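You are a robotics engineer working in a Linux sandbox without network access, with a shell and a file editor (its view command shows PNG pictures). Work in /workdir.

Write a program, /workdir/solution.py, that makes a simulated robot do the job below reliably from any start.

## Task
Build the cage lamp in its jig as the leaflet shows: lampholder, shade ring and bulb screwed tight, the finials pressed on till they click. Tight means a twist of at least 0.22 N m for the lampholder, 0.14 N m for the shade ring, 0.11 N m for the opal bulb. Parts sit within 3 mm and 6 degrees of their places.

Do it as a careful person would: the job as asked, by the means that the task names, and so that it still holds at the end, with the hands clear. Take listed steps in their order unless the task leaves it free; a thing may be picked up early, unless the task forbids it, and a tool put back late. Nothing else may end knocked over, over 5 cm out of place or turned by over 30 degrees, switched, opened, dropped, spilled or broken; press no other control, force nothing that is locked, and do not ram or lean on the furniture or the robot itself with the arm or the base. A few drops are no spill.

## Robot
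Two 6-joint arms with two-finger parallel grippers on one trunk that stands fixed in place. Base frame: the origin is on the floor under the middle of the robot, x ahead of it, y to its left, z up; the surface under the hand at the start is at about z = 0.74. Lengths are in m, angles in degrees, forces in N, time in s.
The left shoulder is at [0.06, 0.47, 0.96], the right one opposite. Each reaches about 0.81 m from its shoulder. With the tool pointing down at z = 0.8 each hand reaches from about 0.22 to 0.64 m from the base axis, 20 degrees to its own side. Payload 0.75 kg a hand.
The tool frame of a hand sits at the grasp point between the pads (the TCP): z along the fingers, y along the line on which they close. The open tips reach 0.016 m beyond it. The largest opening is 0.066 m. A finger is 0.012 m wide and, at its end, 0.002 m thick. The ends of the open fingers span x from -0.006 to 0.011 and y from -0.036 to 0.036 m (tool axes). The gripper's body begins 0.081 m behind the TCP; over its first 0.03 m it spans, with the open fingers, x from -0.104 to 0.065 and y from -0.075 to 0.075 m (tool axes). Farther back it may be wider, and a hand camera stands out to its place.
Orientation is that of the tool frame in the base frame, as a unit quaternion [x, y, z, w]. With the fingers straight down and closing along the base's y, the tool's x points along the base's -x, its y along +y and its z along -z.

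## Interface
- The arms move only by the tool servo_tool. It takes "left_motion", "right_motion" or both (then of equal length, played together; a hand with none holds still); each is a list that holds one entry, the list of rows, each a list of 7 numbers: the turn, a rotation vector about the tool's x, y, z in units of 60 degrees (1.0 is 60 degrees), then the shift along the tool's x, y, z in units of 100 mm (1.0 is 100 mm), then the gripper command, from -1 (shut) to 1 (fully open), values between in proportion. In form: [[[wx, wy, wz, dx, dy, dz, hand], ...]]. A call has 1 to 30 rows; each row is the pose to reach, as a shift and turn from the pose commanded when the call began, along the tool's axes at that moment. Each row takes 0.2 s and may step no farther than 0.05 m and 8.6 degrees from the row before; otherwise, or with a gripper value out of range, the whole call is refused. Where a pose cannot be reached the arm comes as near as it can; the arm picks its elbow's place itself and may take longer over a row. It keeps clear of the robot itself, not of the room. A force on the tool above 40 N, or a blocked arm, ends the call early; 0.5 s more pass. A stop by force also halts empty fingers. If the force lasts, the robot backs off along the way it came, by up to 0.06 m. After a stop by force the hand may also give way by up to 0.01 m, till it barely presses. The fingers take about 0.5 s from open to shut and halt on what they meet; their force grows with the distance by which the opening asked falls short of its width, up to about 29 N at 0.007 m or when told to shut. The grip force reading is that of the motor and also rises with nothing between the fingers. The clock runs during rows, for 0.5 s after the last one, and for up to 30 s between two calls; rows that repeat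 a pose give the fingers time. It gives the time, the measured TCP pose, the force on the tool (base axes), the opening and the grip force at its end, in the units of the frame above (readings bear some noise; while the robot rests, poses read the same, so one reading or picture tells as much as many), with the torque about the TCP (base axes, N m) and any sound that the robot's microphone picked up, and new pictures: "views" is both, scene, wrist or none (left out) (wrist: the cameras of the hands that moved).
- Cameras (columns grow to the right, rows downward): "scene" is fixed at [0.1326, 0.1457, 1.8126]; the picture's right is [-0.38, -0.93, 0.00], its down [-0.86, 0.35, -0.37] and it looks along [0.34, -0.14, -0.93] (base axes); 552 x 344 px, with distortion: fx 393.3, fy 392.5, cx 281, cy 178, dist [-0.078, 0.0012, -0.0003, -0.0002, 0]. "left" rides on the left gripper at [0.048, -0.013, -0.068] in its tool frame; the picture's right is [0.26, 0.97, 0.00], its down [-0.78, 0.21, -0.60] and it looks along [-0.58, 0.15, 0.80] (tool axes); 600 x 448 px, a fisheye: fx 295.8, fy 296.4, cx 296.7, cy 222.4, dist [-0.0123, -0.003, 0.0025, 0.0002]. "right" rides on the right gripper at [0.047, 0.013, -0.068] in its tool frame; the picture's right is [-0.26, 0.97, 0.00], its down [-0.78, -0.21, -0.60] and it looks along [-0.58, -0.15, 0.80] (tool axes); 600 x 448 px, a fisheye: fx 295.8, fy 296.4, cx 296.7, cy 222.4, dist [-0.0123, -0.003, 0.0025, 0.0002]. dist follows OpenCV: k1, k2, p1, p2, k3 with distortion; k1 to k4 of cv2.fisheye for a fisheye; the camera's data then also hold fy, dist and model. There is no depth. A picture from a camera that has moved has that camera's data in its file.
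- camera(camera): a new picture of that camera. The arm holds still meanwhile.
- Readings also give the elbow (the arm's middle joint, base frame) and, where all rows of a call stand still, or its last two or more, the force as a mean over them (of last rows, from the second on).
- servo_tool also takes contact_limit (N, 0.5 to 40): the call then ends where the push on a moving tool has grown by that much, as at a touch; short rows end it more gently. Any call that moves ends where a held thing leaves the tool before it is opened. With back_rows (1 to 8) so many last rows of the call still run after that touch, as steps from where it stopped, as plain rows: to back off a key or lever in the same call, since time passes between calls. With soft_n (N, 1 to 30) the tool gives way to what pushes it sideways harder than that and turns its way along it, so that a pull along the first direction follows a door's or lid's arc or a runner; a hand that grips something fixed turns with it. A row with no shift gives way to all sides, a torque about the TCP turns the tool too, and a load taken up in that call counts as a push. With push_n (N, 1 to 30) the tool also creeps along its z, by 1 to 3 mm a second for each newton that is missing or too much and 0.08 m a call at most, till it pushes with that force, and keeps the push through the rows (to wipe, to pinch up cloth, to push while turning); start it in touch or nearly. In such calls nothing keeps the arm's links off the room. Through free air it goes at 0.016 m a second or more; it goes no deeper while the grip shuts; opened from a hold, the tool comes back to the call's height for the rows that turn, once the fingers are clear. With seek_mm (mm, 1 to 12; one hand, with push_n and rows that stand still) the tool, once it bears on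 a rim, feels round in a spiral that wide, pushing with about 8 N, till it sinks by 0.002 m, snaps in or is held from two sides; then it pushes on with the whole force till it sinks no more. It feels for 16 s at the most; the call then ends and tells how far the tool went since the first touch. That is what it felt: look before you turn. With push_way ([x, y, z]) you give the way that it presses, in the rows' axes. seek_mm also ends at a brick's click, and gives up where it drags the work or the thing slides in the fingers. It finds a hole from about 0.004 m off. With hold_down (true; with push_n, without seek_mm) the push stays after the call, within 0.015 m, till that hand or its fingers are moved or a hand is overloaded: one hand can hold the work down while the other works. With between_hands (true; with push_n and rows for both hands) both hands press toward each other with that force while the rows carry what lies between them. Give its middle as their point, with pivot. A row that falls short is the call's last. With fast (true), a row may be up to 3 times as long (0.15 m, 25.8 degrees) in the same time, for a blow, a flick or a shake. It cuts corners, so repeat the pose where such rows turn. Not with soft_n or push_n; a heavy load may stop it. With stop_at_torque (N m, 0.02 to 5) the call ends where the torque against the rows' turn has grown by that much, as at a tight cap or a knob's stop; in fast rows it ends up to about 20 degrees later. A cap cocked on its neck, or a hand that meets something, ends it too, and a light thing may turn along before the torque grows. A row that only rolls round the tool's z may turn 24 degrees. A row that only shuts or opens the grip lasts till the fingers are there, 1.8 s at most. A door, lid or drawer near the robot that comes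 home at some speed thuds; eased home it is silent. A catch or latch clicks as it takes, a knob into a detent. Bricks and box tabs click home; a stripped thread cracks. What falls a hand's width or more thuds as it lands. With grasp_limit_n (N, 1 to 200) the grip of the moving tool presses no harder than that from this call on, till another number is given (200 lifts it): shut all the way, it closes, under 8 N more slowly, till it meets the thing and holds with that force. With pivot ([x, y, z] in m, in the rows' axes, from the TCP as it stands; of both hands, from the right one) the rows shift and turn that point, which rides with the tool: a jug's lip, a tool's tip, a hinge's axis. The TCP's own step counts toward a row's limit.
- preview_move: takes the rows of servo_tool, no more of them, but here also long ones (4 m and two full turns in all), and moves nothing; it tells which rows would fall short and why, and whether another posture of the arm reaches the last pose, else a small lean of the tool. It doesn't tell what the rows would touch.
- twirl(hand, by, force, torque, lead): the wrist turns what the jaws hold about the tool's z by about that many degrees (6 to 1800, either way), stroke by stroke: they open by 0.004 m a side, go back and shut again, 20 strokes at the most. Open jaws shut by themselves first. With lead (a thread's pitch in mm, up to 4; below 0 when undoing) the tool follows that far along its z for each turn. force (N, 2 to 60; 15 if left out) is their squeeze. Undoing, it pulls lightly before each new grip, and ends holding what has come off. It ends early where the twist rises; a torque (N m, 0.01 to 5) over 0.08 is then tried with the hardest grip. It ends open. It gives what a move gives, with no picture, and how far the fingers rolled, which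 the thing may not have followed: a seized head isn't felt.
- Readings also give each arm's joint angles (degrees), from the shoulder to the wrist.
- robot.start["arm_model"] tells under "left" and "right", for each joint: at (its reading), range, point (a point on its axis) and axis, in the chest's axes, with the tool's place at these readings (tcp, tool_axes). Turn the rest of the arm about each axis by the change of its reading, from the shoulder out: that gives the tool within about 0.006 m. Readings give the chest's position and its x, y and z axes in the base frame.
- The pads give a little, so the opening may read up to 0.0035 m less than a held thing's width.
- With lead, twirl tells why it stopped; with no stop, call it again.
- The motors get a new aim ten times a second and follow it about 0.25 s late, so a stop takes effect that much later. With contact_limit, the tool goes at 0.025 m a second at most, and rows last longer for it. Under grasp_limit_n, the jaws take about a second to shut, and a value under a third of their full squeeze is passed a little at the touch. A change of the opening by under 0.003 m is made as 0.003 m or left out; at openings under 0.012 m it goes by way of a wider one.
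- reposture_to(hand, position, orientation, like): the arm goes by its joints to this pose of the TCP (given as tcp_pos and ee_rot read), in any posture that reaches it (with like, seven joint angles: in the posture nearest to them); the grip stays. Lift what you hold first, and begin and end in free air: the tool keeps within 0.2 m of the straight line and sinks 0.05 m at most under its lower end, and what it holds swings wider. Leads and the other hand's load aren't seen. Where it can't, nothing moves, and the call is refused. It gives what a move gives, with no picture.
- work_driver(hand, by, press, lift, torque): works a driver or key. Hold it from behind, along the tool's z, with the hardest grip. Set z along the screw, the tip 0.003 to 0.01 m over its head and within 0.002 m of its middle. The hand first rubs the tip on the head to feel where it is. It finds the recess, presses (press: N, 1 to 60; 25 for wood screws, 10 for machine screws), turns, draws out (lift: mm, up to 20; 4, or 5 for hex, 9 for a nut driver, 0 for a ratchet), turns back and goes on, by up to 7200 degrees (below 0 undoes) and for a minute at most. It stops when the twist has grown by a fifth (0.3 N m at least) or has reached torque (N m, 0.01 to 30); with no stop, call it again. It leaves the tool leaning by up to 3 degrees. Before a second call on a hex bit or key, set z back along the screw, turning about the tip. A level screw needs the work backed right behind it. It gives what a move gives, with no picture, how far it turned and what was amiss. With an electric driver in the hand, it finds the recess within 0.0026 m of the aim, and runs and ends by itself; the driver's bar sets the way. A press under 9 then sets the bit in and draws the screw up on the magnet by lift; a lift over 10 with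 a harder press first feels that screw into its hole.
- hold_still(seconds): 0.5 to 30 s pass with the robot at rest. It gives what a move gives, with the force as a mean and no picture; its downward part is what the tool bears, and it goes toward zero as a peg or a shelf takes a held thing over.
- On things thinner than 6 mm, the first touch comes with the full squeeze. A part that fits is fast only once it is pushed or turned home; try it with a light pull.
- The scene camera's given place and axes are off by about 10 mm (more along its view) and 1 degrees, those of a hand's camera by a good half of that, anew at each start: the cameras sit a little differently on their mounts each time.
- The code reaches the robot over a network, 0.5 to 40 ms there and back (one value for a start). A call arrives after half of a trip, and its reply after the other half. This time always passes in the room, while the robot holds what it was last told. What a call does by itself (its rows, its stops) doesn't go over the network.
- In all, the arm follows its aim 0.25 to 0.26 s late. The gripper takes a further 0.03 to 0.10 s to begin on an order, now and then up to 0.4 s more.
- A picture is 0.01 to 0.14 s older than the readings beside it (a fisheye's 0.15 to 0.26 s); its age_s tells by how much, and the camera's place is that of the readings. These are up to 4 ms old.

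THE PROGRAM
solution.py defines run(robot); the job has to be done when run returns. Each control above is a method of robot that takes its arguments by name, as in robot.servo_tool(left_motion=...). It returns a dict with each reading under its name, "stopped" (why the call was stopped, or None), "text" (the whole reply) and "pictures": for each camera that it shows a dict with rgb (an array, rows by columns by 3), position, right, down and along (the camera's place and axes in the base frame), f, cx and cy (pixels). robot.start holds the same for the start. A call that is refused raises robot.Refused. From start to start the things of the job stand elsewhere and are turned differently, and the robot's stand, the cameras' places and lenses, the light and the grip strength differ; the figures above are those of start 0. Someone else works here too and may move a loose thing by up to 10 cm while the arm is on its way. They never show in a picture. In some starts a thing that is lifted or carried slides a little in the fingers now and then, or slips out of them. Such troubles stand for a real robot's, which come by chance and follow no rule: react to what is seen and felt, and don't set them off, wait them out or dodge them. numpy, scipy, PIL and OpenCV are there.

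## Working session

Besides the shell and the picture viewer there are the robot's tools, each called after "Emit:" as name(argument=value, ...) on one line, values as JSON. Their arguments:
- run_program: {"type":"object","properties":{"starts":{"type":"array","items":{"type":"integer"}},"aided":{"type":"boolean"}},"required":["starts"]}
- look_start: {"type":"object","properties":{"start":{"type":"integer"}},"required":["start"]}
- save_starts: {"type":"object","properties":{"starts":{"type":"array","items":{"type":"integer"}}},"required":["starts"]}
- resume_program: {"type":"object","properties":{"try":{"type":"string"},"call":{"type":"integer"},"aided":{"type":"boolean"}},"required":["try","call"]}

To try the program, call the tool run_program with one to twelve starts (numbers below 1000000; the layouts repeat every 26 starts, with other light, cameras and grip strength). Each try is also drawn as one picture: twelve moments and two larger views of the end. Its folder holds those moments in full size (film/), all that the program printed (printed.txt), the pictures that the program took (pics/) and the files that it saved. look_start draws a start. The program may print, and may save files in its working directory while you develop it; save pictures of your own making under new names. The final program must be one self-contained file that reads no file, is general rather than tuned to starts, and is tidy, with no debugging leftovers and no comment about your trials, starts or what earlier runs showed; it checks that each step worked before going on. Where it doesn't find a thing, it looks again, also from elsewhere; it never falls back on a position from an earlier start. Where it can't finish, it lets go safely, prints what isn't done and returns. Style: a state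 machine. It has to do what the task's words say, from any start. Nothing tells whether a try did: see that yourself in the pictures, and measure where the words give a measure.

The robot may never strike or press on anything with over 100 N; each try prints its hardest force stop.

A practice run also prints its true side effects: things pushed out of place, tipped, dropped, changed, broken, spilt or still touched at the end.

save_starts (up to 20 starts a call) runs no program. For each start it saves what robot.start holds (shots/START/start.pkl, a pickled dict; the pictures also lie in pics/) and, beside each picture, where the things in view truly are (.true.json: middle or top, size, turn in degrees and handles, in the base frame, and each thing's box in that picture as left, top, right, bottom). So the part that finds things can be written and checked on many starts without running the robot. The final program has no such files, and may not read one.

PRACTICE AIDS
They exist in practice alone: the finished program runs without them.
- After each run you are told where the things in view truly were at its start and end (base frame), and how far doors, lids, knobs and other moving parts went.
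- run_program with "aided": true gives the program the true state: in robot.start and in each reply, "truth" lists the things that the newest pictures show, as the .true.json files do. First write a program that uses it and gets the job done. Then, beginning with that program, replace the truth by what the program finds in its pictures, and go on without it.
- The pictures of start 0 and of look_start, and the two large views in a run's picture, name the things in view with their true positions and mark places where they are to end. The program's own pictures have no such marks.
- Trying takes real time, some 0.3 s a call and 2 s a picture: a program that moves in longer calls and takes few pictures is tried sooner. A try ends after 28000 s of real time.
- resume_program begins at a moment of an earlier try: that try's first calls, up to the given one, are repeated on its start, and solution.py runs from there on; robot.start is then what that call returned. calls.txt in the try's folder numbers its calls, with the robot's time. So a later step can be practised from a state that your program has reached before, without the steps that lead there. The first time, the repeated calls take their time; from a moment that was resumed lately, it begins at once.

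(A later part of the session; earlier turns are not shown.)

```bash
cd /workdir && cat src/g_parts.py src/h_find.py src/i_carry.py
```

```text
# ------------------------------------------------------------------- parts

def round_pinches(width, *levels, yaws=(0,)):
    """Pinches across a round thing; a level is a height, a depth in the fingers and a cost."""
    return [((0, 0, height), polar(1, rad(yaw)), width, depth, cost) for height, depth, cost in levels for yaw in yaws]


def rib_pinches():
    pinches = []
    for piece, share, cost in ((2, 0.3, 0.3), (2, 0.7, 0.2), (3, 0.5, 0.5), (1, 0.55, 0.6)):
        start, end = RIB_PATH[piece:piece + 2]
        for axis, width in ((np.array([0, 1, 0]), 4), (np.cross(end - start, (0, 1, 0)), 5)):
            pinches += [(start + share * (end - start), sign * axis, width, 5, cost) for sign in (1, -1)]
    return pinches


# For each kind of part: how many turns about its axis leave it looking the same, and where it is pinched.
HOLDS = {
    "cord grip": (6, round_pinches(14, (52, 3, 0), (68, 3, 0.6), yaws=(30,))),
    "collar": (24, round_pinches(54, (9, 10, 0), (11, 11, 0.3))),
    "hub": (6, round_pinches(29, (34, 10, 0), (36, 11, 0.5), yaws=(0, 15, 30, 45))),
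    "lampholder": (24, round_pinches(38, (38, 4, 0), (28, 6, 0.2))),
    "sleeve": (24, round_pinches(44, (32, 4, 0))),
    "shade ring": (24, round_pinches(54, (7, 12, 0), (9, 12, 0.5))),
    "bulb": (24, round_pinches(51, (75, 2, 0)) + round_pinches(26, (13, 8, 1))),
    "rib": (1, rib_pinches()),
    "hoop": (6, [(polar(76.3, rad(at), 2.5), polar(sign, rad(at)), 9, 8, abs(at - 30) / 40)
                 for at in (20, 30, 40) for sign in (1, -1)]),
    "finial": (24, round_pinches(15, (7, 12, 0), (9, 12.5, 0.5))),
}
RIB_HOMES = [pose((0.0235, 0.165 + 0.05 * k, 0.026), rot(1, rad(3.4))) for k in range(6)]
GRIP_HOME, BULB_HOME = pose((0.105, -0.195, 0.004)), pose((0.105, -0.381, 0.004))
RAISED = [box(-60, 60, -60, 60, 0, 33), box(70, 140, -420, -160, 0, 26), box(-10, 50, 135, 445, 0, 26),
          box(-165, 35, -395, -305, 0, 14)]
NOTHING = np.zeros((0, 4))


def resting(name, shift):
    """The freedom of a thing that lies loose."""
    if name in ("hoop", "rib", "cord grip", "bulb"):
        return freedom(shift, 2, 5, 0.001)
    return freedom(shift, spin=7)


def symmetry(name):
    return HOLDS[name][0] if name in HOLDS else 1


@cache
def shape_of(name):
    return SHAPES[name]()


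@cache
def grips_of(name):
    return Grips(shape_of(name), *HOLDS[name])


class Thing:
    def __init__(self, name, place=None):
        self.name, self.place = name, place
        self.round = symmetry(name) > 6
        self.sure = 0.5
        self.seat = None

    @property
    def shape(self):
        return shape_of(self.name)

    @property
    def grips(self):
        return grips_of(self.name)

    @property
    def middle(self):
        return apply(self.place, self.shape.middle)

    def spheres(self, place=None):
        beads = apply(self.place if place is None else place, self.shape.beads)
        return np.c_[beads, np.full(len(beads), self.shape.bead)]
# ----------------------------------------------------------------- finding

BLACK = ((-1.05, 0.0, -0.07), (0.35, 0.1, 0.12))
BROWN = ((-0.82, 0.24, 0.12), (0.3, 0.08, 0.1))
BRASS = ((-0.55, 0.22, 0.45), (0.5, 0.15, 0.15))
WHITE = ((0.25, -0.09, -0.16), (0.14, 0.1, 0.1))

# For each kind of thing: its colour with its spread, and the turns about x that it can rest in.
LOOKS = {
    "leaflet": (WHITE, (0,)), "cord grip": (BRASS, (0, 86)), "collar": (BLACK, (0,)), "hub": (BROWN, (0,)),
    "lampholder": (WHITE, (0, 90)), "sleeve": (BRASS, (0, 90)), "shade ring": (BLACK, (0,)),
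    "bulb": (WHITE, (80,)), "rib": (BLACK, (90, -90)), "hoop": (BLACK, (0,)), "finial": (BRASS, (0, 90)),
}


class Chart:
    """Maps of the table from above that show where several views see a colour at a height."""

    CELL = 0.003

    def __init__(self, views, low=(0.12, -0.74), high=(0.84, 0.6)):
        self.views, self.maps = views, {}
        self.flat = np.stack(np.meshgrid(*(np.arange(a, b, self.CELL) for a, b in zip(low, high)), indexing="ij"), -1)

    def map(self, colour, height):
        key = colour, round(height / 0.005)
        if key not in self.maps:
            points = np.dstack([self.flat, np.full(self.flat.shape[:2], TABLE + 0.005 * key[1])])
            total, count = np.zeros((2,) + points.shape[:2], np.float32)
            for view in self.views:
                near = norm(points - view.eye, axis=-1) < 0.6
                pixels = view.project(points[near])
                shown = view.shows(pixels)
                off = (sample(view.tint, pixels) - colour[0]) / colour[1]
                total[near] += shown * np.exp(-0.5 * (off ** 2).sum(1))
                count[near] += shown
            self.maps[key] = total / (count + 0.3)
        return self.maps[key]

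    def spots(self, colour, beads, level, yaws, most, taken):
        """The places and yaws at which beads cover the colour best, each with its score."""
        height = min(beads[:, 2].max() * 0.7, 0.03)
        half = int(norm(beads[:, :2], axis=1).max() / self.CELL) + 6

        def footprint(points):
            cells = np.zeros((2 * half + 1,) * 2, np.float32)
            cells[tuple(np.rint(points[:, :2].T / self.CELL).astype(int) + half)] = 1
            return cv2.morphologyEx(cells, cv2.MORPH_CLOSE, np.ones((5, 5)))

        scores = []
        for yaw in yaws:
            points = beads @ rot(2, yaw).T
            inner = footprint(points[points[:, 2] < 0.06])
            outer = cv2.dilate(inner, np.ones((9, 9))) * (1 - cv2.dilate(footprint(points), np.ones((3, 3))))
            kernel = inner / inner.sum() - 1.3 * outer / outer.sum()
            scores.append(cv2.filter2D(self.map(colour, level + height), -1, kernel, borderType=cv2.BORDER_CONSTANT))
        best, which = np.max(scores, 0), np.argmax(scores, 0)
        peaks = np.argwhere((best == cv2.dilate(best, np.ones((9, 9)))) & (best > 0.05))
        found = [(best[i, j], pose(np.r_[self.flat[i, j], TABLE + level], rot(2, yaws[which[i, j]]))) for i, j in peaks]
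        found = [spot for spot in found if not len(taken) or norm(taken[:, :2] - spot[1][:2, 3], axis=1).min() > 0.008]
        return sorted(found, key=lambda spot: -spot[0])[:most]

    def guesses(self, name, levels, most, taken):
        """Likely poses of a kind of thing that rests at one of the levels, clear of the taken spheres.
        They come in groups that differ by turns too slight to show on the chart."""
        shape, (colour, tilts) = shape_of(name), LOOKS[name]
        found = []
        for tilt in tilts:
            rest = pose(axes=rot(0, rad(tilt)))
            if tilt:
                points = apply(rest, shape.points)
                rest = shifted(rest, -np.r_[apply(rest, shape.middle)[:2], points[:, 2].min()])
            yaws = rad(np.arange(0, 360, 15) if tilt else np.arange(-21, 22, 3) if name == "leaflet" else [0])
            turns = rad([0, 180] if tilt else [0, 15, 30, 45] if symmetry(name) == 6 else [0])
            spots = [spot for level in levels for spot in self.spots(colour, apply(rest, shape.beads), level, yaws, most, taken)]
            found += [place @ pose(axes=rot(2, turns)) @ rest for _, place in sorted(spots, key=lambda spot: -spot[0])[:most]]
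        return found

    def jig_guesses(self):
        """Likely poses of the jig, from the row of rib feet beside it."""
        feet = np.vstack([np.r_[home[:2, 3], 0.04] + ring(0.003, 0, 8) for home in RIB_HOMES])
        return [place for _, place in self.spots(BLACK, feet, 0, rad(np.arange(-9, 10, 1.5)), 5, NOTHING)]


def best_views(views, point, most=5):
    seeing = [view for view in views if view.shows(view.project(point[None]))[0]]
    return sorted(seeing, key=lambda view: norm(view.eye - point))[:most]


def try_guess(name, guess, ways, views, spheres):
    """How well a thing near a guessed pose agrees with the views, and the pose that agrees best."""
    thing = Thing(name, guess)
    views = best_views(views, thing.middle)
    if not views:
        return 0.0, guess
    fit = Fit([(thing, ways)], views, lambda _: spheres)
    return fit.support[0], fit.places[0]
# ------------------------------------------------------------------ carries

HOVER, LIFT = 0.012, 0.035


def level(millimetres, yaw=0.0, radius=0.0):
    return pose(polar(radius / 1000, yaw, millimetres / 1000), rot(2, yaw))


# The leaflet's steps: the part, the thing that takes it, its poses on that thing (far ones first), and the heights
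# over such a pose at which it has to get past a rim.
ASSEMBLY = {
    "cord grip": ("jig", [level(12)], (21,)),
    "collar": ("cord grip", [level(30)], (68, 55)),
    "hub": ("cord grip", [level(46)], (52, 39)),
    "lampholder": ("cord grip", [level(86)], (12,)),
    "sleeve": ("lampholder", [level(-14)], (70,)),
    "shade ring": ("lampholder", [level(36)], (20,)),
    "bulb": ("lampholder", [level(30)], (26,)),
    "rib": ("hub", [level(26, rad(yaw), 40) for yaw in (30, -30, 90, -90, 150, -150)], (20,)),
    "hoop": ("hub", [level(195, rad(30))], (15.2,)),
    "finial": ("rib", [level(175.6, 0, 28)], (10.4,)),
}
PEGS = ("cord grip", "bulb", "rib")

# The twist given to each thread lies well over what counts as tight, and under that of the thread below it.
Thread = namedtuple("Thread", "twist turns travel")
THREADS = {"lampholder": Thread(0.55, 4, 0.006), "shade ring": Thread(0.28, 3.25, 0.0065), "bulb": Thread(0.23, 3, 0.011)}


class Seat:
    """A place for a part: on a base, or with none on the table or in the air."""

    def __init__(self, offset, base=None, rims=(0,)):
        self.offset, self.base, self.rims = offset, base, np.array(rims) / 1000
        self.entry = self.rims[0]

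    @property
    def place(self):
        return self.base.place @ self.offset if self.base else self.offset


def seats_for(name, fitted):
    """The seats for a kind of part on the things fitted so far that are still empty."""
    base_name, offsets, rims = ASSEMBLY[name]
    return [Seat(offset, base, rims) for base in fitted if base.name == base_name for offset in offsets
            if not any(t.seat and t.seat.base is base and np.array_equal(t.seat.offset, offset) for t in fitted)]


def finished_lamp(jig):
    things = [jig]
    for name in ASSEMBLY:
        things += [Thing(name, seat.place) for seat in seats_for(name, things)]
    return things[1:]


class Carry:
    """An arm takes a thing with a copy of one style of grip and leaves it at a seat with another copy."""

    def __init__(self, cost, arm, thing, style, take, seat, leave):
        grips = thing.grips
        self.cost, self.arm, self.thing, self.seat = cost, arm, thing, seat
        self.hold, self.width = grips.poses[style, take], grips.widths[style]
        self.turn = grips.turns[leave] @ inverse(grips.turns[take])

    @property
    def goal(self):
        return self.seat.place @ self.turn


def strokes(costs):
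    """For each copy of a grip, how many clockwise steps to further copies stay possible."""
    possible = [np.isfinite(np.roll(costs, k, 1)) for k in range(costs.shape[1] // 2 + 1)]
    return np.cumprod(possible, 0)[1:].sum(0)


class Carrier:
    """Finds the carries that bring one of some like things to one of some seats."""

    EASY, DETOUR = 3.0, 2.5

    def __init__(self, cell, things):
        self.cell, self.things, self.grips = cell, things, things[0].grips
        self.takes = {(arm, thing): self.take_costs(arm, thing, thing.place) for thing in things for arm in cell.arms}

    def take_costs(self, arm, thing, place):
        obstacles = Obstacles(self.cell.spheres([thing]))
        return self.grips.costs_at(arm, place, self.cell.lift_for(thing), obstacles) + self.grips.costs[:, None]

    def leave_costs(self, arm, seat, without=()):
        obstacles = Obstacles(self.cell.spheres(without))
        costs = self.grips.costs_at(arm, seat.place, seat.entry + HOVER, obstacles)
        if seat.base and self.things[0].name in THREADS:
            steps = strokes(costs)
            costs = np.where(steps >= 2, costs + np.clip(2 - steps / 4, 0, 2), np.inf)
        return costs + 0.8 * (1 + (seat.place @ self.grips.poses)[..., 2, 2])

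    @staticmethod
    def join(arm, thing, takes, seat, leaves):
        totals = takes.min(1) + leaves.min(1)
        style = totals.argmin()
        return Carry(totals[style], arm, thing, style, takes[style].argmin(), seat, leaves[style].argmin())

    def direct(self, leaves):
        return min((self.join(arm, thing, takes, seat, costs) for (arm, thing), takes in self.takes.items()
                    for (other, seat), costs in leaves.items() if other is arm), key=lambda carry: carry.cost)

    def aside(self, most=4):
        """Carries to free spots on the table."""
        for spot in self.cell.free_spots(self.things[0].shape.radius)[:most]:
            seat = Seat(spot)
            carry = self.direct({(arm, seat): self.leave_costs(arm, seat) for arm in self.cell.arms})
            if np.isfinite(carry.cost):
                yield carry

    def by_table(self, leaves):
        for first in self.aside():
            takes = {arm: self.take_costs(arm, first.thing, first.goal) for arm in self.cell.arms}
            then = min(self.join(arm, first.thing, takes[arm], seat, costs).cost for (arm, seat), costs in leaves.items())
            if np.isfinite(then):
                return first.cost + then, [first]
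        return np.inf, []

    def by_hand(self, leaves):
        """Two carries that meet in the air, where one hand takes the thing from the other."""
        grips, chance = self.grips, np.random.default_rng(3)
        axes = Rotation.random(1500, random_state=3).as_matrix()
        places = pose(chance.normal([0.3, 0, 1.03], [0.06, 0.12, 0.05], (1500, 3)) - axes @ self.things[0].shape.middle, axes)
        obstacles = Obstacles(self.cell.spheres(self.things))

        def cheapest(table, arm):
            rows = [(costs[style].min(), key, style, costs[style].argmin()) for (own, key), costs in table.items()
                    if own is arm for style in np.flatnonzero(np.isfinite(costs).any(1))]
            return sorted(rows, key=lambda row: row[0])[:60]

        def hands(style, copy):
            hold, opening = grips.poses[style, copy], grips.opening(grips.widths[style])
            return np.vstack([placed(backed(hold, back), hand_balls(opening)) for back in (0, STAND_OFF / 2, STAND_OFF)])

        pairs = sorted(((a[0] + b[0], giver, a[1:], b[1:], copy) for giver in self.cell.arms
                        for a in cheapest(self.takes, giver) for b in cheapest(leaves, giver.other)
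                        for copy in range(0, len(grips.turns), 3)), key=lambda pair: pair[0])
        best, tried = (np.inf, []), 0
        for cost, giver, (thing, style, take), (seat, next_style, leave), copy in pairs[:3000]:
            if cost > best[0] or tried > 25:
                break
            one, two = hands(style, take), hands(next_style, copy)
            if (norm(one[:, None, :3] - two[:, :3], axis=-1) - one[:, 3:] - two[:, 3]).min() < 0.008:
                continue
            tried += 1
            postures = [arm.linkage.joints(np.array([places @ hold, backed(places @ hold, STAND_OFF)])) for arm, hold in
                        ((giver, grips.poses[style, take]), (giver.other, grips.poses[next_style, copy]))]
            costs = cost + sum(strain(q).max(0) for q in postures) + 0.3 * (1 - axes[:, 2, 2])
            for k in np.argsort(costs)[:8]:
                if costs[k] >= best[0]:
                    break
                one, two = (arm.spheres(q[:, k], OPEN).reshape(-1, 4) for arm, q in zip((giver, giver.other), postures))
                links = two[two[:, 3] > 0.04]
                if (obstacles.gaps(np.vstack([one, two, thing.spheres(places[k])]), headroom=3).min() > 0.03
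                        and (norm(one[:, None, :3] - links[:, :3], axis=-1) - one[:, 3:] - links[:, 3]).min() > 0.02):
                    best = costs[k], [Carry(cost, giver, thing, style, take, Seat(places[k]), take),
                                      Carry(cost, giver.other, thing, next_style, copy, seat, leave)]
        return best

    def plan(self, seat):
        leaves = {(arm, seat): self.leave_costs(arm, seat, self.things * (len(self.things) == 1)) for arm in self.cell.arms}
        carry = self.direct(leaves)
        if carry.cost < self.EASY:
            return [carry]
        cost, carries = (self.by_hand if self.things[0].name in ("rib", "bulb", "cord grip") else self.by_table)(leaves)
        if cost + self.DETOUR < carry.cost:
            return carries
        if np.isinf(carry.cost):
            raise Setback(f"no way was found to carry the {self.things[0].name}")
        return [carry]


class Turner:
    """Turns a part on its thread, stroke by stroke, with the grip that allows the longest strokes."""

    STEP = rad(15)

    def __init__(self, cell, thing, seat):
        self.thing, self.seat, self.thread = thing, seat, THREADS[thing.name]
        grips, obstacles, options = thing.grips, Obstacles(cell.spheres([thing])), []
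        for arm in cell.arms:
            costs = grips.costs_at(arm, seat.place, 0, obstacles)
            steps = strokes(np.where(costs < 3.5, costs, np.inf))
            merits = np.minimum(steps, 10) - 0.3 * costs - 3 * grips.costs[:, None] - 8 * (1 + grips.poses[..., 2, 2])
            merits[steps < 2] = -np.inf
            best = np.unravel_index(merits.argmax(), merits.shape)
            options.append((merits[best] + (arm.load is thing), arm, grips.poses[best], grips.widths[best[0]], steps[best]))
        _, self.arm, self.hold, self.width, self.steps = max(options, key=lambda option: option[0])
        self.turns, self.idle, self.twist = 0.0, [0.15], 0.0

    @property
    def place(self):
        return self.seat.place @ pose(max(1 - self.turns / self.thread.turns, 0) * self.thread.travel * UP)

    def tool(self, step):
        return self.place @ pose(axes=rot(2, -step * self.STEP)) @ self.hold

    def sweep(self, first, last):
        return [self.tool(step) for step in np.linspace(first, last, int(2 * abs(last - first)) + 2)[1:]]

    def stroke(self):
        """One clockwise stroke: fast while the part runs free, then in small steps while its twist is
        measured against the reading of free strokes. Ends open, and tells whether the part is tight."""
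        arm, step = self.arm, 0.0
        arm.move_fingers(0, grasp_limit_n=200)
        if abs(arm.width - self.width) > 0.006:
            raise Setback(f"the fingers missed the {self.thing.name}")
        if self.twist <= 0.1:
            try:
                arm.bear(self.sweep(0, self.steps), 3, stop_at_torque=0.08)
                step = self.steps
                self.idle.append(arm.torque[2])
            except Stopped:
                off = arm.tool[:3, :3] @ self.tool(0)[:3, :3].T
                step = np.clip(wrap(-heading(off[:, 0]) - 1.5) + 1.5, 0, None) / self.STEP
                self.twist = 0.1
        while step < self.steps and 0.1 <= self.twist < self.thread.twist:
            step += 0.35
            arm.bear([self.tool(step)], 3)
            self.twist = max(arm.torque[2] - max(np.median(self.idle), 0.1), 0.1)
        self.turns += step * self.STEP / (2 * np.pi)
        arm.move_fingers(Grips.opening(self.width))
        if self.twist < self.thread.twist:
            arm.bear(self.sweep(step, 0), 0)
        return self.twist >= self.thread.twist
```

```bash
cd /workdir && cat src/j_cell.py src/k_job.py
```

```text
# -------------------------------------------------------------------- cell

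# Poses of a hand over the table: x, distance to its own side, z, and inward yaw and lean.
SURVEY = [(0.44, 0.42, 1.06, -5, -8), (0.42, 0.52, 1.04, 80, 10), (0.46, 0.24, 1.07, 20, 0),
          (0.38, 0.10, 1.04, -70, -12), (0.29, 0.14, 1.04, 5, -5), (0.42, 0.06, 1.03, 45, 25)]
PARK = (0.27, 0.42, 1.07, 20, 0)


def posture(side, x, y, z, yaw, lean):
    s = SIDES[side]
    return backward(side, pose([x, -s * y, z], tool_axes(s * rad(yaw), rad(lean))))


class Cell:
    """The robot and what it knows of the things on the table."""

    def __init__(self, robot):
        self.robot, self.things, self.heard = robot, [], ""
        self.floor = 0.96
        self.arms = [Arm(self, side) for side in SIDES]
        for arm in self.arms:
            arm.read(robot.start)
            arm.linkage.mount = inverse(told_pose(robot.start, arm.side)) @ told_camera(robot.start["pictures"][arm.side])

    def call(self, name, **arguments):
        reply = getattr(self.robot, name)(**arguments)
        for arm in self.arms:
            arm.read(reply)
        self.heard += " ".join(line for line in reply["text"].splitlines() if not line.startswith(("left", "right", "chest", "time")))
        return reply

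    def look(self, arm):
        return View(arm, self.robot.camera(camera=arm.side)["pictures"][arm.side])

    def named(self, name):
        return [thing for thing in self.things if thing.name == name]

    @property
    def jig(self):
        return self.named("jig")[0]

    @property
    def fitted(self):
        return [self.jig] + [thing for thing in self.things if thing.seat]

    def spheres(self, without=()):
        return np.vstack([PEDESTALS] + [thing.spheres() for thing in self.things if thing not in without])

    def lift_for(self, thing):
        """How far a thing has to rise to come free."""
        return LIFT

    def free_spots(self, radius):
        """Clear places on the table that both hands reach, best first."""
        spots = apply(self.jig.place, np.stack(np.meshgrid(np.arange(-0.19, 0.12, 0.02), np.arange(-0.3, 0.4, 0.02), 0), -1).reshape(-1, 3))
        room = cKDTree(self.spheres()[:, :2]).query(spots[:, :2])[0] - radius
        reach = np.max([norm(spots[:, :2] - shoulder(side)[:2], axis=1) for side in SIDES], 0)
        costs = np.maximum(reach, 0.58) - np.minimum(room, 0.07) - 0.7 * np.minimum(norm(spots - self.jig.place[:3, 3], axis=1), 0.2)
        return [pose(spots[k]) for k in np.argsort(costs) if room[k] > 0.03]

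    def path_to(self, arm, goal, margin=0.022):
        without = [own.load for own in self.arms]
        return route(arm, goal, Obstacles(np.vstack([self.spheres(without), arm.other.spheres()]), self.floor), margin)

    def go(self, arm, goal, then=()):
        """Takes an arm to a posture. The other arm makes room for that and for the postures to follow."""
        other, idle = arm.other, posture(arm.other.side, *PARK)
        movable = not other.load and travel(other.q, idle) > 0.03
        crowded = Obstacles(other.spheres(), 0).gaps(arm.spheres(np.array([goal, *then]))).min() < 0.02
        path = None if crowded and movable else self.path_to(arm, goal)
        if path is None and movable:
            self.go_alone(other, idle)
        self.go_alone(arm, goal, path)

    def go_alone(self, arm, goal, path=None):
        for margin in (0.022, 0.008, 0.002):
            path = self.path_to(arm, goal, margin) if path is None else path
        if path is None:
            raise Setback(f"no path was found for the {arm.side} arm")
        arm.follow(path, 0.035 if arm.load else 0.045)
        arm.learn(goal)

    def watch(self, arm, points, spared=NOTHING, **wishes):
        """Views of the points by an empty hand that keeps clear of the spared spheres: one, or none."""
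        screens = np.vstack([self.spheres(), arm.other.spheres(loaded=False)])
        for _, goal in viewpoints(arm, points, Obstacles(np.vstack([screens, spared])), screens, **wishes)[:3]:
            if travel(goal, arm.q) < 0.001:
                if arm.opening < OPEN:
                    arm.move_fingers(OPEN)
                return [self.look(arm)]
            path = self.path_to(arm, goal)
            if path is not None:
                arm.opening = OPEN
                self.go_alone(arm, goal, path)
                return [self.look(arm)]
        return []

    def measure(self, guesses, views):
        return Fit(guesses, views, lambda thing: self.spheres([thing]), 0.001)

    def chart(self, views):
        corners = apply(self.jig.place, oblong(-0.235, 0.33, -0.64, 0.64, 0))[:, :2]
        return Chart(views, corners.min(0), corners.max(0))

    def candidates(self, name, chart, levels, most, ways):
        """Poses for a kind of thing that is not placed yet, each with its support, best first."""
        spheres = self.spheres()
        taken = self.spheres(self.named("racks") if max(levels) else ())
        found = [max((try_guess(name, guess, ways, chart.views, spheres) for guess in group), key=lambda fit: fit[0])
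                 for group in chart.guesses(name, levels, most, taken)]
        return sorted(found, key=lambda fit: -fit[0] * (0.85 + 0.15 * fit[1][2, 2]))

    def adopt(self, name, found, count=1):
        """Adds things at the best of the found poses that are sure enough and apart."""
        for support, place in found:
            thing = Thing(name, place)
            if (support > thing.sure and len(self.named(name)) < count
                    and all(norm(thing.middle - like.middle) > 0.014 for like in self.named(name))):
                self.things.append(thing)

    def look_round(self, point):
        """Views of the table about a point, from above and from several sides."""
        points = np.r_[point[:2], TABLE + 0.02] + np.vstack([ring(0.04, 0, 6), ring(0.1, 0, 12)])
        spared = balls(-120, 120, -120, 120, 0, 100, 50) + np.r_[point[:2], TABLE, 0]
        views = []
        for arm in sorted(self.arms, key=lambda arm: norm(shoulder(arm.side) - point))[:1] * 3:
            views += self.watch(arm, points, spared, far=0.24, dip=rad(55), beside=views[-1].eye if views else None)
        return views

    def find_again(self, name, views):
        count = len(self.named(name)) + 1
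        self.adopt(name, self.candidates(name, self.chart(views), [0, 0.024], 4, resting(name, 0.004)), count)

    def scan(self):
        """Views of the whole table from both hands, which are calibrated on them."""
        left, right = self.arms
        views = []
        for arm, stops in ((right, SURVEY[::-1]), (left, SURVEY)):
            for stop in stops:
                self.go(arm, posture(arm.side, *stop))
                views.append(self.look(arm))
        return views

    def take_stock(self, views):
        """Finds the jig, the racks, the leaflet and the parts."""
        calibrate(views, 0.002, 20)
        calibrate(views, 0.0015, 6)
        self.things = []
        self.adopt("jig", sorted((try_guess("jig", guess, freedom(0.004, spin=1.5), views, NOTHING)
                                  for guess in Chart(views, (0.25, -0.4), (0.7, 0.7)).jig_guesses()), key=lambda fit: -fit[0]))
        if not self.things:
            raise Setback("the jig was not found")
        jig, racks = self.jig, Thing("racks", self.jig.place)
        calibrate(views, 0.00125, 3, [apply(jig.place, corners.reshape(-1, 3) / 1000) for corners in RAISED])
        racks.place = self.measure([(racks, freedom(0.002, spin=0.7))], views).places[0]
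        jig.place = try_guess("jig", racks.place, freedom(0.001), views, NOTHING)[1]
        self.things.append(racks)
        chart, home = self.chart(views), racks.place
        self.adopt("leaflet", self.candidates("leaflet", chart, [0], 2, freedom(0.012, 1, 2)))
        self.adopt("rib", [try_guess("rib", home @ t, freedom(0.002, 1, 2, 0.001), views, self.spheres()) for t in RIB_HOMES], 6)
        self.adopt("cord grip", [try_guess("cord grip", home @ GRIP_HOME, freedom(0.002, 1, 5), views, self.spheres())])
        self.adopt("bulb", [try_guess("bulb", home @ BULB_HOME, freedom(0.002, 2, lift=0.002), views, self.spheres())])
        for name, height in (("hub", 0), ("hoop", 0.012), ("collar", 0), ("shade ring", 0.024), ("sleeve", 0), ("bulb", 0),
                             ("lampholder", 0.024), ("finial", 0)):
            count = 6 if name == "finial" else 1
            if not self.named(name):
                self.adopt(name, self.candidates(name, chart, [height], count + 1 + count // 3, resting(name, 0.004)), count)
        self.floor = TABLE
# ------------------------------------------------------------ state machine

class Job:
    """Each state is a method that does one piece of the work and returns the next state."""

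    PATIENCE = 5

    def __init__(self, robot, cell=None):
        self.cell = cell or Cell(robot)
        self.carries, self.tidied, self.setbacks = [], [], Counter()
        self.turner = None

    def run(self, state):
        while state:
            state = self.step(state)

    def step(self, state):
        try:
            return state()
        except (Setback, self.cell.robot.Refused) as setback:
            print(f"{state.__name__}: {setback}")
            self.setbacks[len(self.cell.fitted)] += 1
            return self.recover if self.failures < self.PATIENCE else None

    @property
    def failures(self):
        """How often the present step has gone wrong."""
        return self.setbacks[len(self.cell.fitted)]

    @property
    def carry(self):
        return self.carries[0]

    def survey(self):
        cell = self.cell
        for arm in cell.arms:
            arm.take_aim()
        cell.take_stock(cell.scan())
        return self.tidy

    def tidy(self):
        """Moves parts away from the jig that the growing lamp would put out of reach."""
        cell, order = self.cell, list(ASSEMBLY)
        lamp = finished_lamp(cell.jig)
        for thing in cell.things:
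            if thing.name in order[3:] and thing not in self.tidied and norm((thing.middle - cell.jig.middle)[:2]) < 0.19:
                self.tidied.append(thing)
                earlier = order[:order.index(thing.name)]
                gone = [thing] + [other for other in cell.things if other.name in earlier]
                obstacles = Obstacles(np.vstack([cell.spheres(gone)] + [part.spheres() for part in lamp if part.name in earlier]))
                if min(thing.grips.costs_at(arm, thing.place, LIFT, obstacles).min() for arm in cell.arms) > 1.8:
                    self.carries = list(islice(Carrier(cell, [thing]).aside(), 1))
                    if self.carries:
                        return self.fetch
        return self.choose

    def choose(self):
        """Picks the leaflet's next step and plans its carries."""
        cell = self.cell
        for name in ASSEMBLY:
            seats = seats_for(name, cell.fitted)
            if seats:
                loose = [thing for thing in cell.named(name) if not thing.seat]
                if not loose:
                    raise Setback(f"no {name} is in sight")
                self.carries = Carrier(cell, loose).plan(seats[0])
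                return self.fetch
        return self.finish

    def fetch(self):
        """Brings the hand in front of the thing and looks whether it is still there."""
        cell, arm, thing = self.cell, self.carry.arm, self.carry.thing
        tool = thing.place @ self.carry.hold
        arm.opening = Grips.opening(self.carry.width)
        cell.go(arm, arm.joints(backed(tool, STAND_OFF)), arm.joints([tool, raised(tool, cell.lift_for(thing))]))
        if arm.other.load is thing:
            fit = cell.measure([(thing, arm.other.slack())], [cell.look(own) for own in cell.arms])
        else:
            fit = cell.measure([(thing, resting(thing.name, 0.002))], [cell.look(arm)])
        if fit.support[0] < 0.4:
            raise Setback(f"the {thing.name} is not where it was")
        thing.place = fit.places[0]
        return self.grasp

    def recover(self):
        """Frees the hands from whatever they met, and goes on with what they still hold."""
        if not self.carries:
            return None
        carry, arm, thing = self.carry, self.carry.arm, self.carry.thing
        for own in self.cell.arms:
            if own.load and own.width < max(0.4 * own.held, 0.0005):
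                own.load = None
        if arm.load:
            if carry.seat.base and norm((thing.place - carry.goal)[:2, 3]) < 0.015:
                arm.slide(raised(arm.tool, max(carry.seat.entry + HOVER - self.height, 0.001)), 0.01)
            return self.bring
        if norm(arm.tool[:3, 3] - thing.middle) < thing.shape.radius + 0.02:
            arm.let_go(carry.width)
        return self.fetch if arm.other.load else self.search

    def search(self):
        """Looks for a thing around the place where it was last."""
        cell, thing = self.cell, self.carry.thing
        cell.things.remove(thing)
        cell.find_again(thing.name, cell.look_round(thing.middle))
        return self.choose

    def grasp(self):
        cell, carry, arm, thing = self.cell, self.carry, self.carry.arm, self.carry.thing
        place, giver = thing.place, arm.other if arm.other.load is thing else None
        if giver:
            giver.grip = inverse(giver.tool) @ place
        arm.settle(place @ carry.hold, thing.middle, 0.0015, 0.002)
        arm.move_fingers(0, grasp_limit_n=200)
        if not -0.005 < arm.width - carry.width < 0.003 or arm.width < 0.0006:
            raise Setback(f"the fingers missed the {thing.name}")
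        off = inverse(place @ carry.hold) @ arm.tool
        arm.take(thing, inverse(carry.hold @ pose(off[:3, 3] * [1, 0, 1], rot(1, rotvec(off[:3, :3])[1]))))
        if giver:
            giver.let_go(giver.held)
        else:
            arm.slide(raised(arm.tool, cell.lift_for(thing)))
        return self.bring

    def bring(self):
        """Carries the thing to a point over its seat, or to where the other hand takes it."""
        cell, carry, arm = self.cell, self.carry, self.carry.arm
        if len(self.carries) > 1:
            cell.go(arm, arm.joints(carry.goal @ inverse(arm.grip)))
            self.carries.pop(0)
            return self.fetch
        cell.go(arm, arm.joints(self.tool_at(carry.seat.entry + HOVER)), arm.joints([self.tool_at(0), backed(self.tool_at(0), STAND_OFF)]))
        return self.align if carry.seat.base else self.set_down

    def tool_at(self, height):
        """The pose of the tool at which its load is a height over its seat."""
        return self.carry.goal @ pose(height * UP) @ inverse(self.carry.arm.grip)

    def set_down(self):
        arm, thing = self.carry.arm, self.carry.thing
        arm.slide(self.tool_at(-0.003), 0.008)
        arm.let_go(self.carry.width)
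        thing.place = self.carry.goal
        return self.tidy

    def align(self):
        """Measures the held part against the lamp, from its own hand and from the other one."""
        cell, carry, arm, thing = self.cell, self.carry, self.carry.arm, self.carry.thing
        base, mouth = carry.seat.base, apply(carry.goal, carry.seat.entry * UP)
        views = [cell.look(arm)]
        points = np.vstack([apply(part.place, part.shape.points) for part in (thing, base)])
        points = points[np.argsort(norm(points - mouth, axis=1))[np.int32(np.linspace(0, 1, 70, endpoint=False) ** 2 * len(points))]]
        spared = arm.spheres(arm.joints([self.tool_at(0), backed(self.tool_at(0), STAND_OFF)]), OPEN).reshape(-1, 4)
        views += cell.watch(arm.other, points, spared, beside=views[0].eye)
        loose = freedom(0.0007, 0.7, 1, 0.0003) if base.seat else freedom()
        marks = [(mark, freedom()) for mark in cell.fitted if mark is not base and mark.name in ("jig", "hub")]
        fit = cell.measure([(thing, arm.slack() * (1 + min(self.failures, 2) / 2)), (base, loose)] + marks, views)
        if min(fit.support[0], 1) < thing.sure:
            raise Setback(f"the {thing.name} is not seen in the hand")
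        base.place = fit.places[1]
        arm.take(thing, inverse(arm.tool) @ fit.places[0])
        return self.insert

    def insert(self):
        """Lowers the part past each rim on its way; where it catches, it is rubbed about till it sinks."""
        carry, arm, thing = self.carry, self.carry.arm, self.carry.thing
        for rim in carry.seat.rims:
            self.pass_rim(rim)
        arm.slide(self.tool_at(THREADS[thing.name].travel - 0.005 if thing.name in THREADS else -0.006), 0.008)
        return self.screw if thing.name in THREADS else self.release

    def pass_rim(self, rim):
        carry, arm, thing = self.carry, self.carry.arm, self.carry.thing
        mouth = apply(carry.goal, rim * UP)
        if self.height > rim + 0.006:
            arm.slide(self.tool_at(rim + 0.003), 0.01)
            arm.learn(arm.joints(self.tool_at(rim + 0.003)))
        arm.slide(self.tool_at(rim - 0.006), 0.004)
        outward, tilt = heading(mouth - shoulder(arm.side)), rad(4)
        if thing.name == "rib":
            outward, tilt = heading(carry.goal[:3, 0]) + rad(45), rad(7)
        play = 0.02 * (mouth[2] - TABLE - 0.033)
        for swing, twist in (((0, 0), (180, 0), (90, 0)), ((270, 0), (40, 3), (220, -3)))[self.failures % 2]:
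            if self.height < rim - 0.003:
                return
            tool = turned(self.tool_at(rim), (not thing.round) * rad(twist) * UP, mouth)
            stroke = np.array([-0.0025, 0.003 + play]) * (1 if thing.name in PEGS else -1)
            arm.rock(tool, mouth, polar(1, outward + rad(swing)), stroke, tilt, 3.5)
        if self.height > rim - 0.003:
            raise Setback(f"the {thing.name} did not go in")

    def screw(self):
        """Starts the thread with the grip at hand, then takes the best grip for turning."""
        cell, carry, arm, thing = self.cell, self.carry, self.carry.arm, self.carry.thing
        self.turner = turner = Turner(cell, thing, carry.seat)
        arm.let_go(carry.width)
        thing.place = turner.place
        turner.arm.opening = Grips.opening(turner.width)
        cell.go(turner.arm, turner.arm.joints(backed(turner.tool(0), STAND_OFF)), turner.arm.joints(turner.sweep(0, turner.steps)))
        turner.arm.slide(turner.tool(0))
        return self.tighten

    def tighten(self):
        carry, turner, thing = self.carry, self.turner, self.carry.thing
        if not turner.stroke():
            if turner.turns > turner.thread.turns + 3:
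                raise Setback(f"the {thing.name} does not get tight")
            return self.tighten
        turner.arm.let_go(turner.width)
        thing.seat, thing.place = carry.seat, carry.goal
        return self.verify

    def release(self):
        carry, arm, thing = self.carry, self.carry.arm, self.carry.thing
        arm.let_go(carry.width)
        thing.seat, thing.place = carry.seat, carry.goal
        return self.verify

    def verify(self):
        cell, carry, arm, thing = self.cell, self.carry, self.carry.arm, self.carry.thing
        fit = cell.measure([(thing, freedom(0.001, 1.5, 3, 0.003)), (cell.jig, freedom())], [cell.look(own) for own in cell.arms])
        thing.place = fit.places[0]
        return self.choose

    @property
    def height(self):
        """How far the carried thing is over its seat."""
        return (inverse(self.carry.goal) @ self.carry.thing.place)[2, 3]

    def finish(self):
        for arm in self.cell.arms:
            self.cell.go(arm, posture(arm.side, *PARK))


def run(robot):
    job = Job(robot)
    job.run(job.survey)
```

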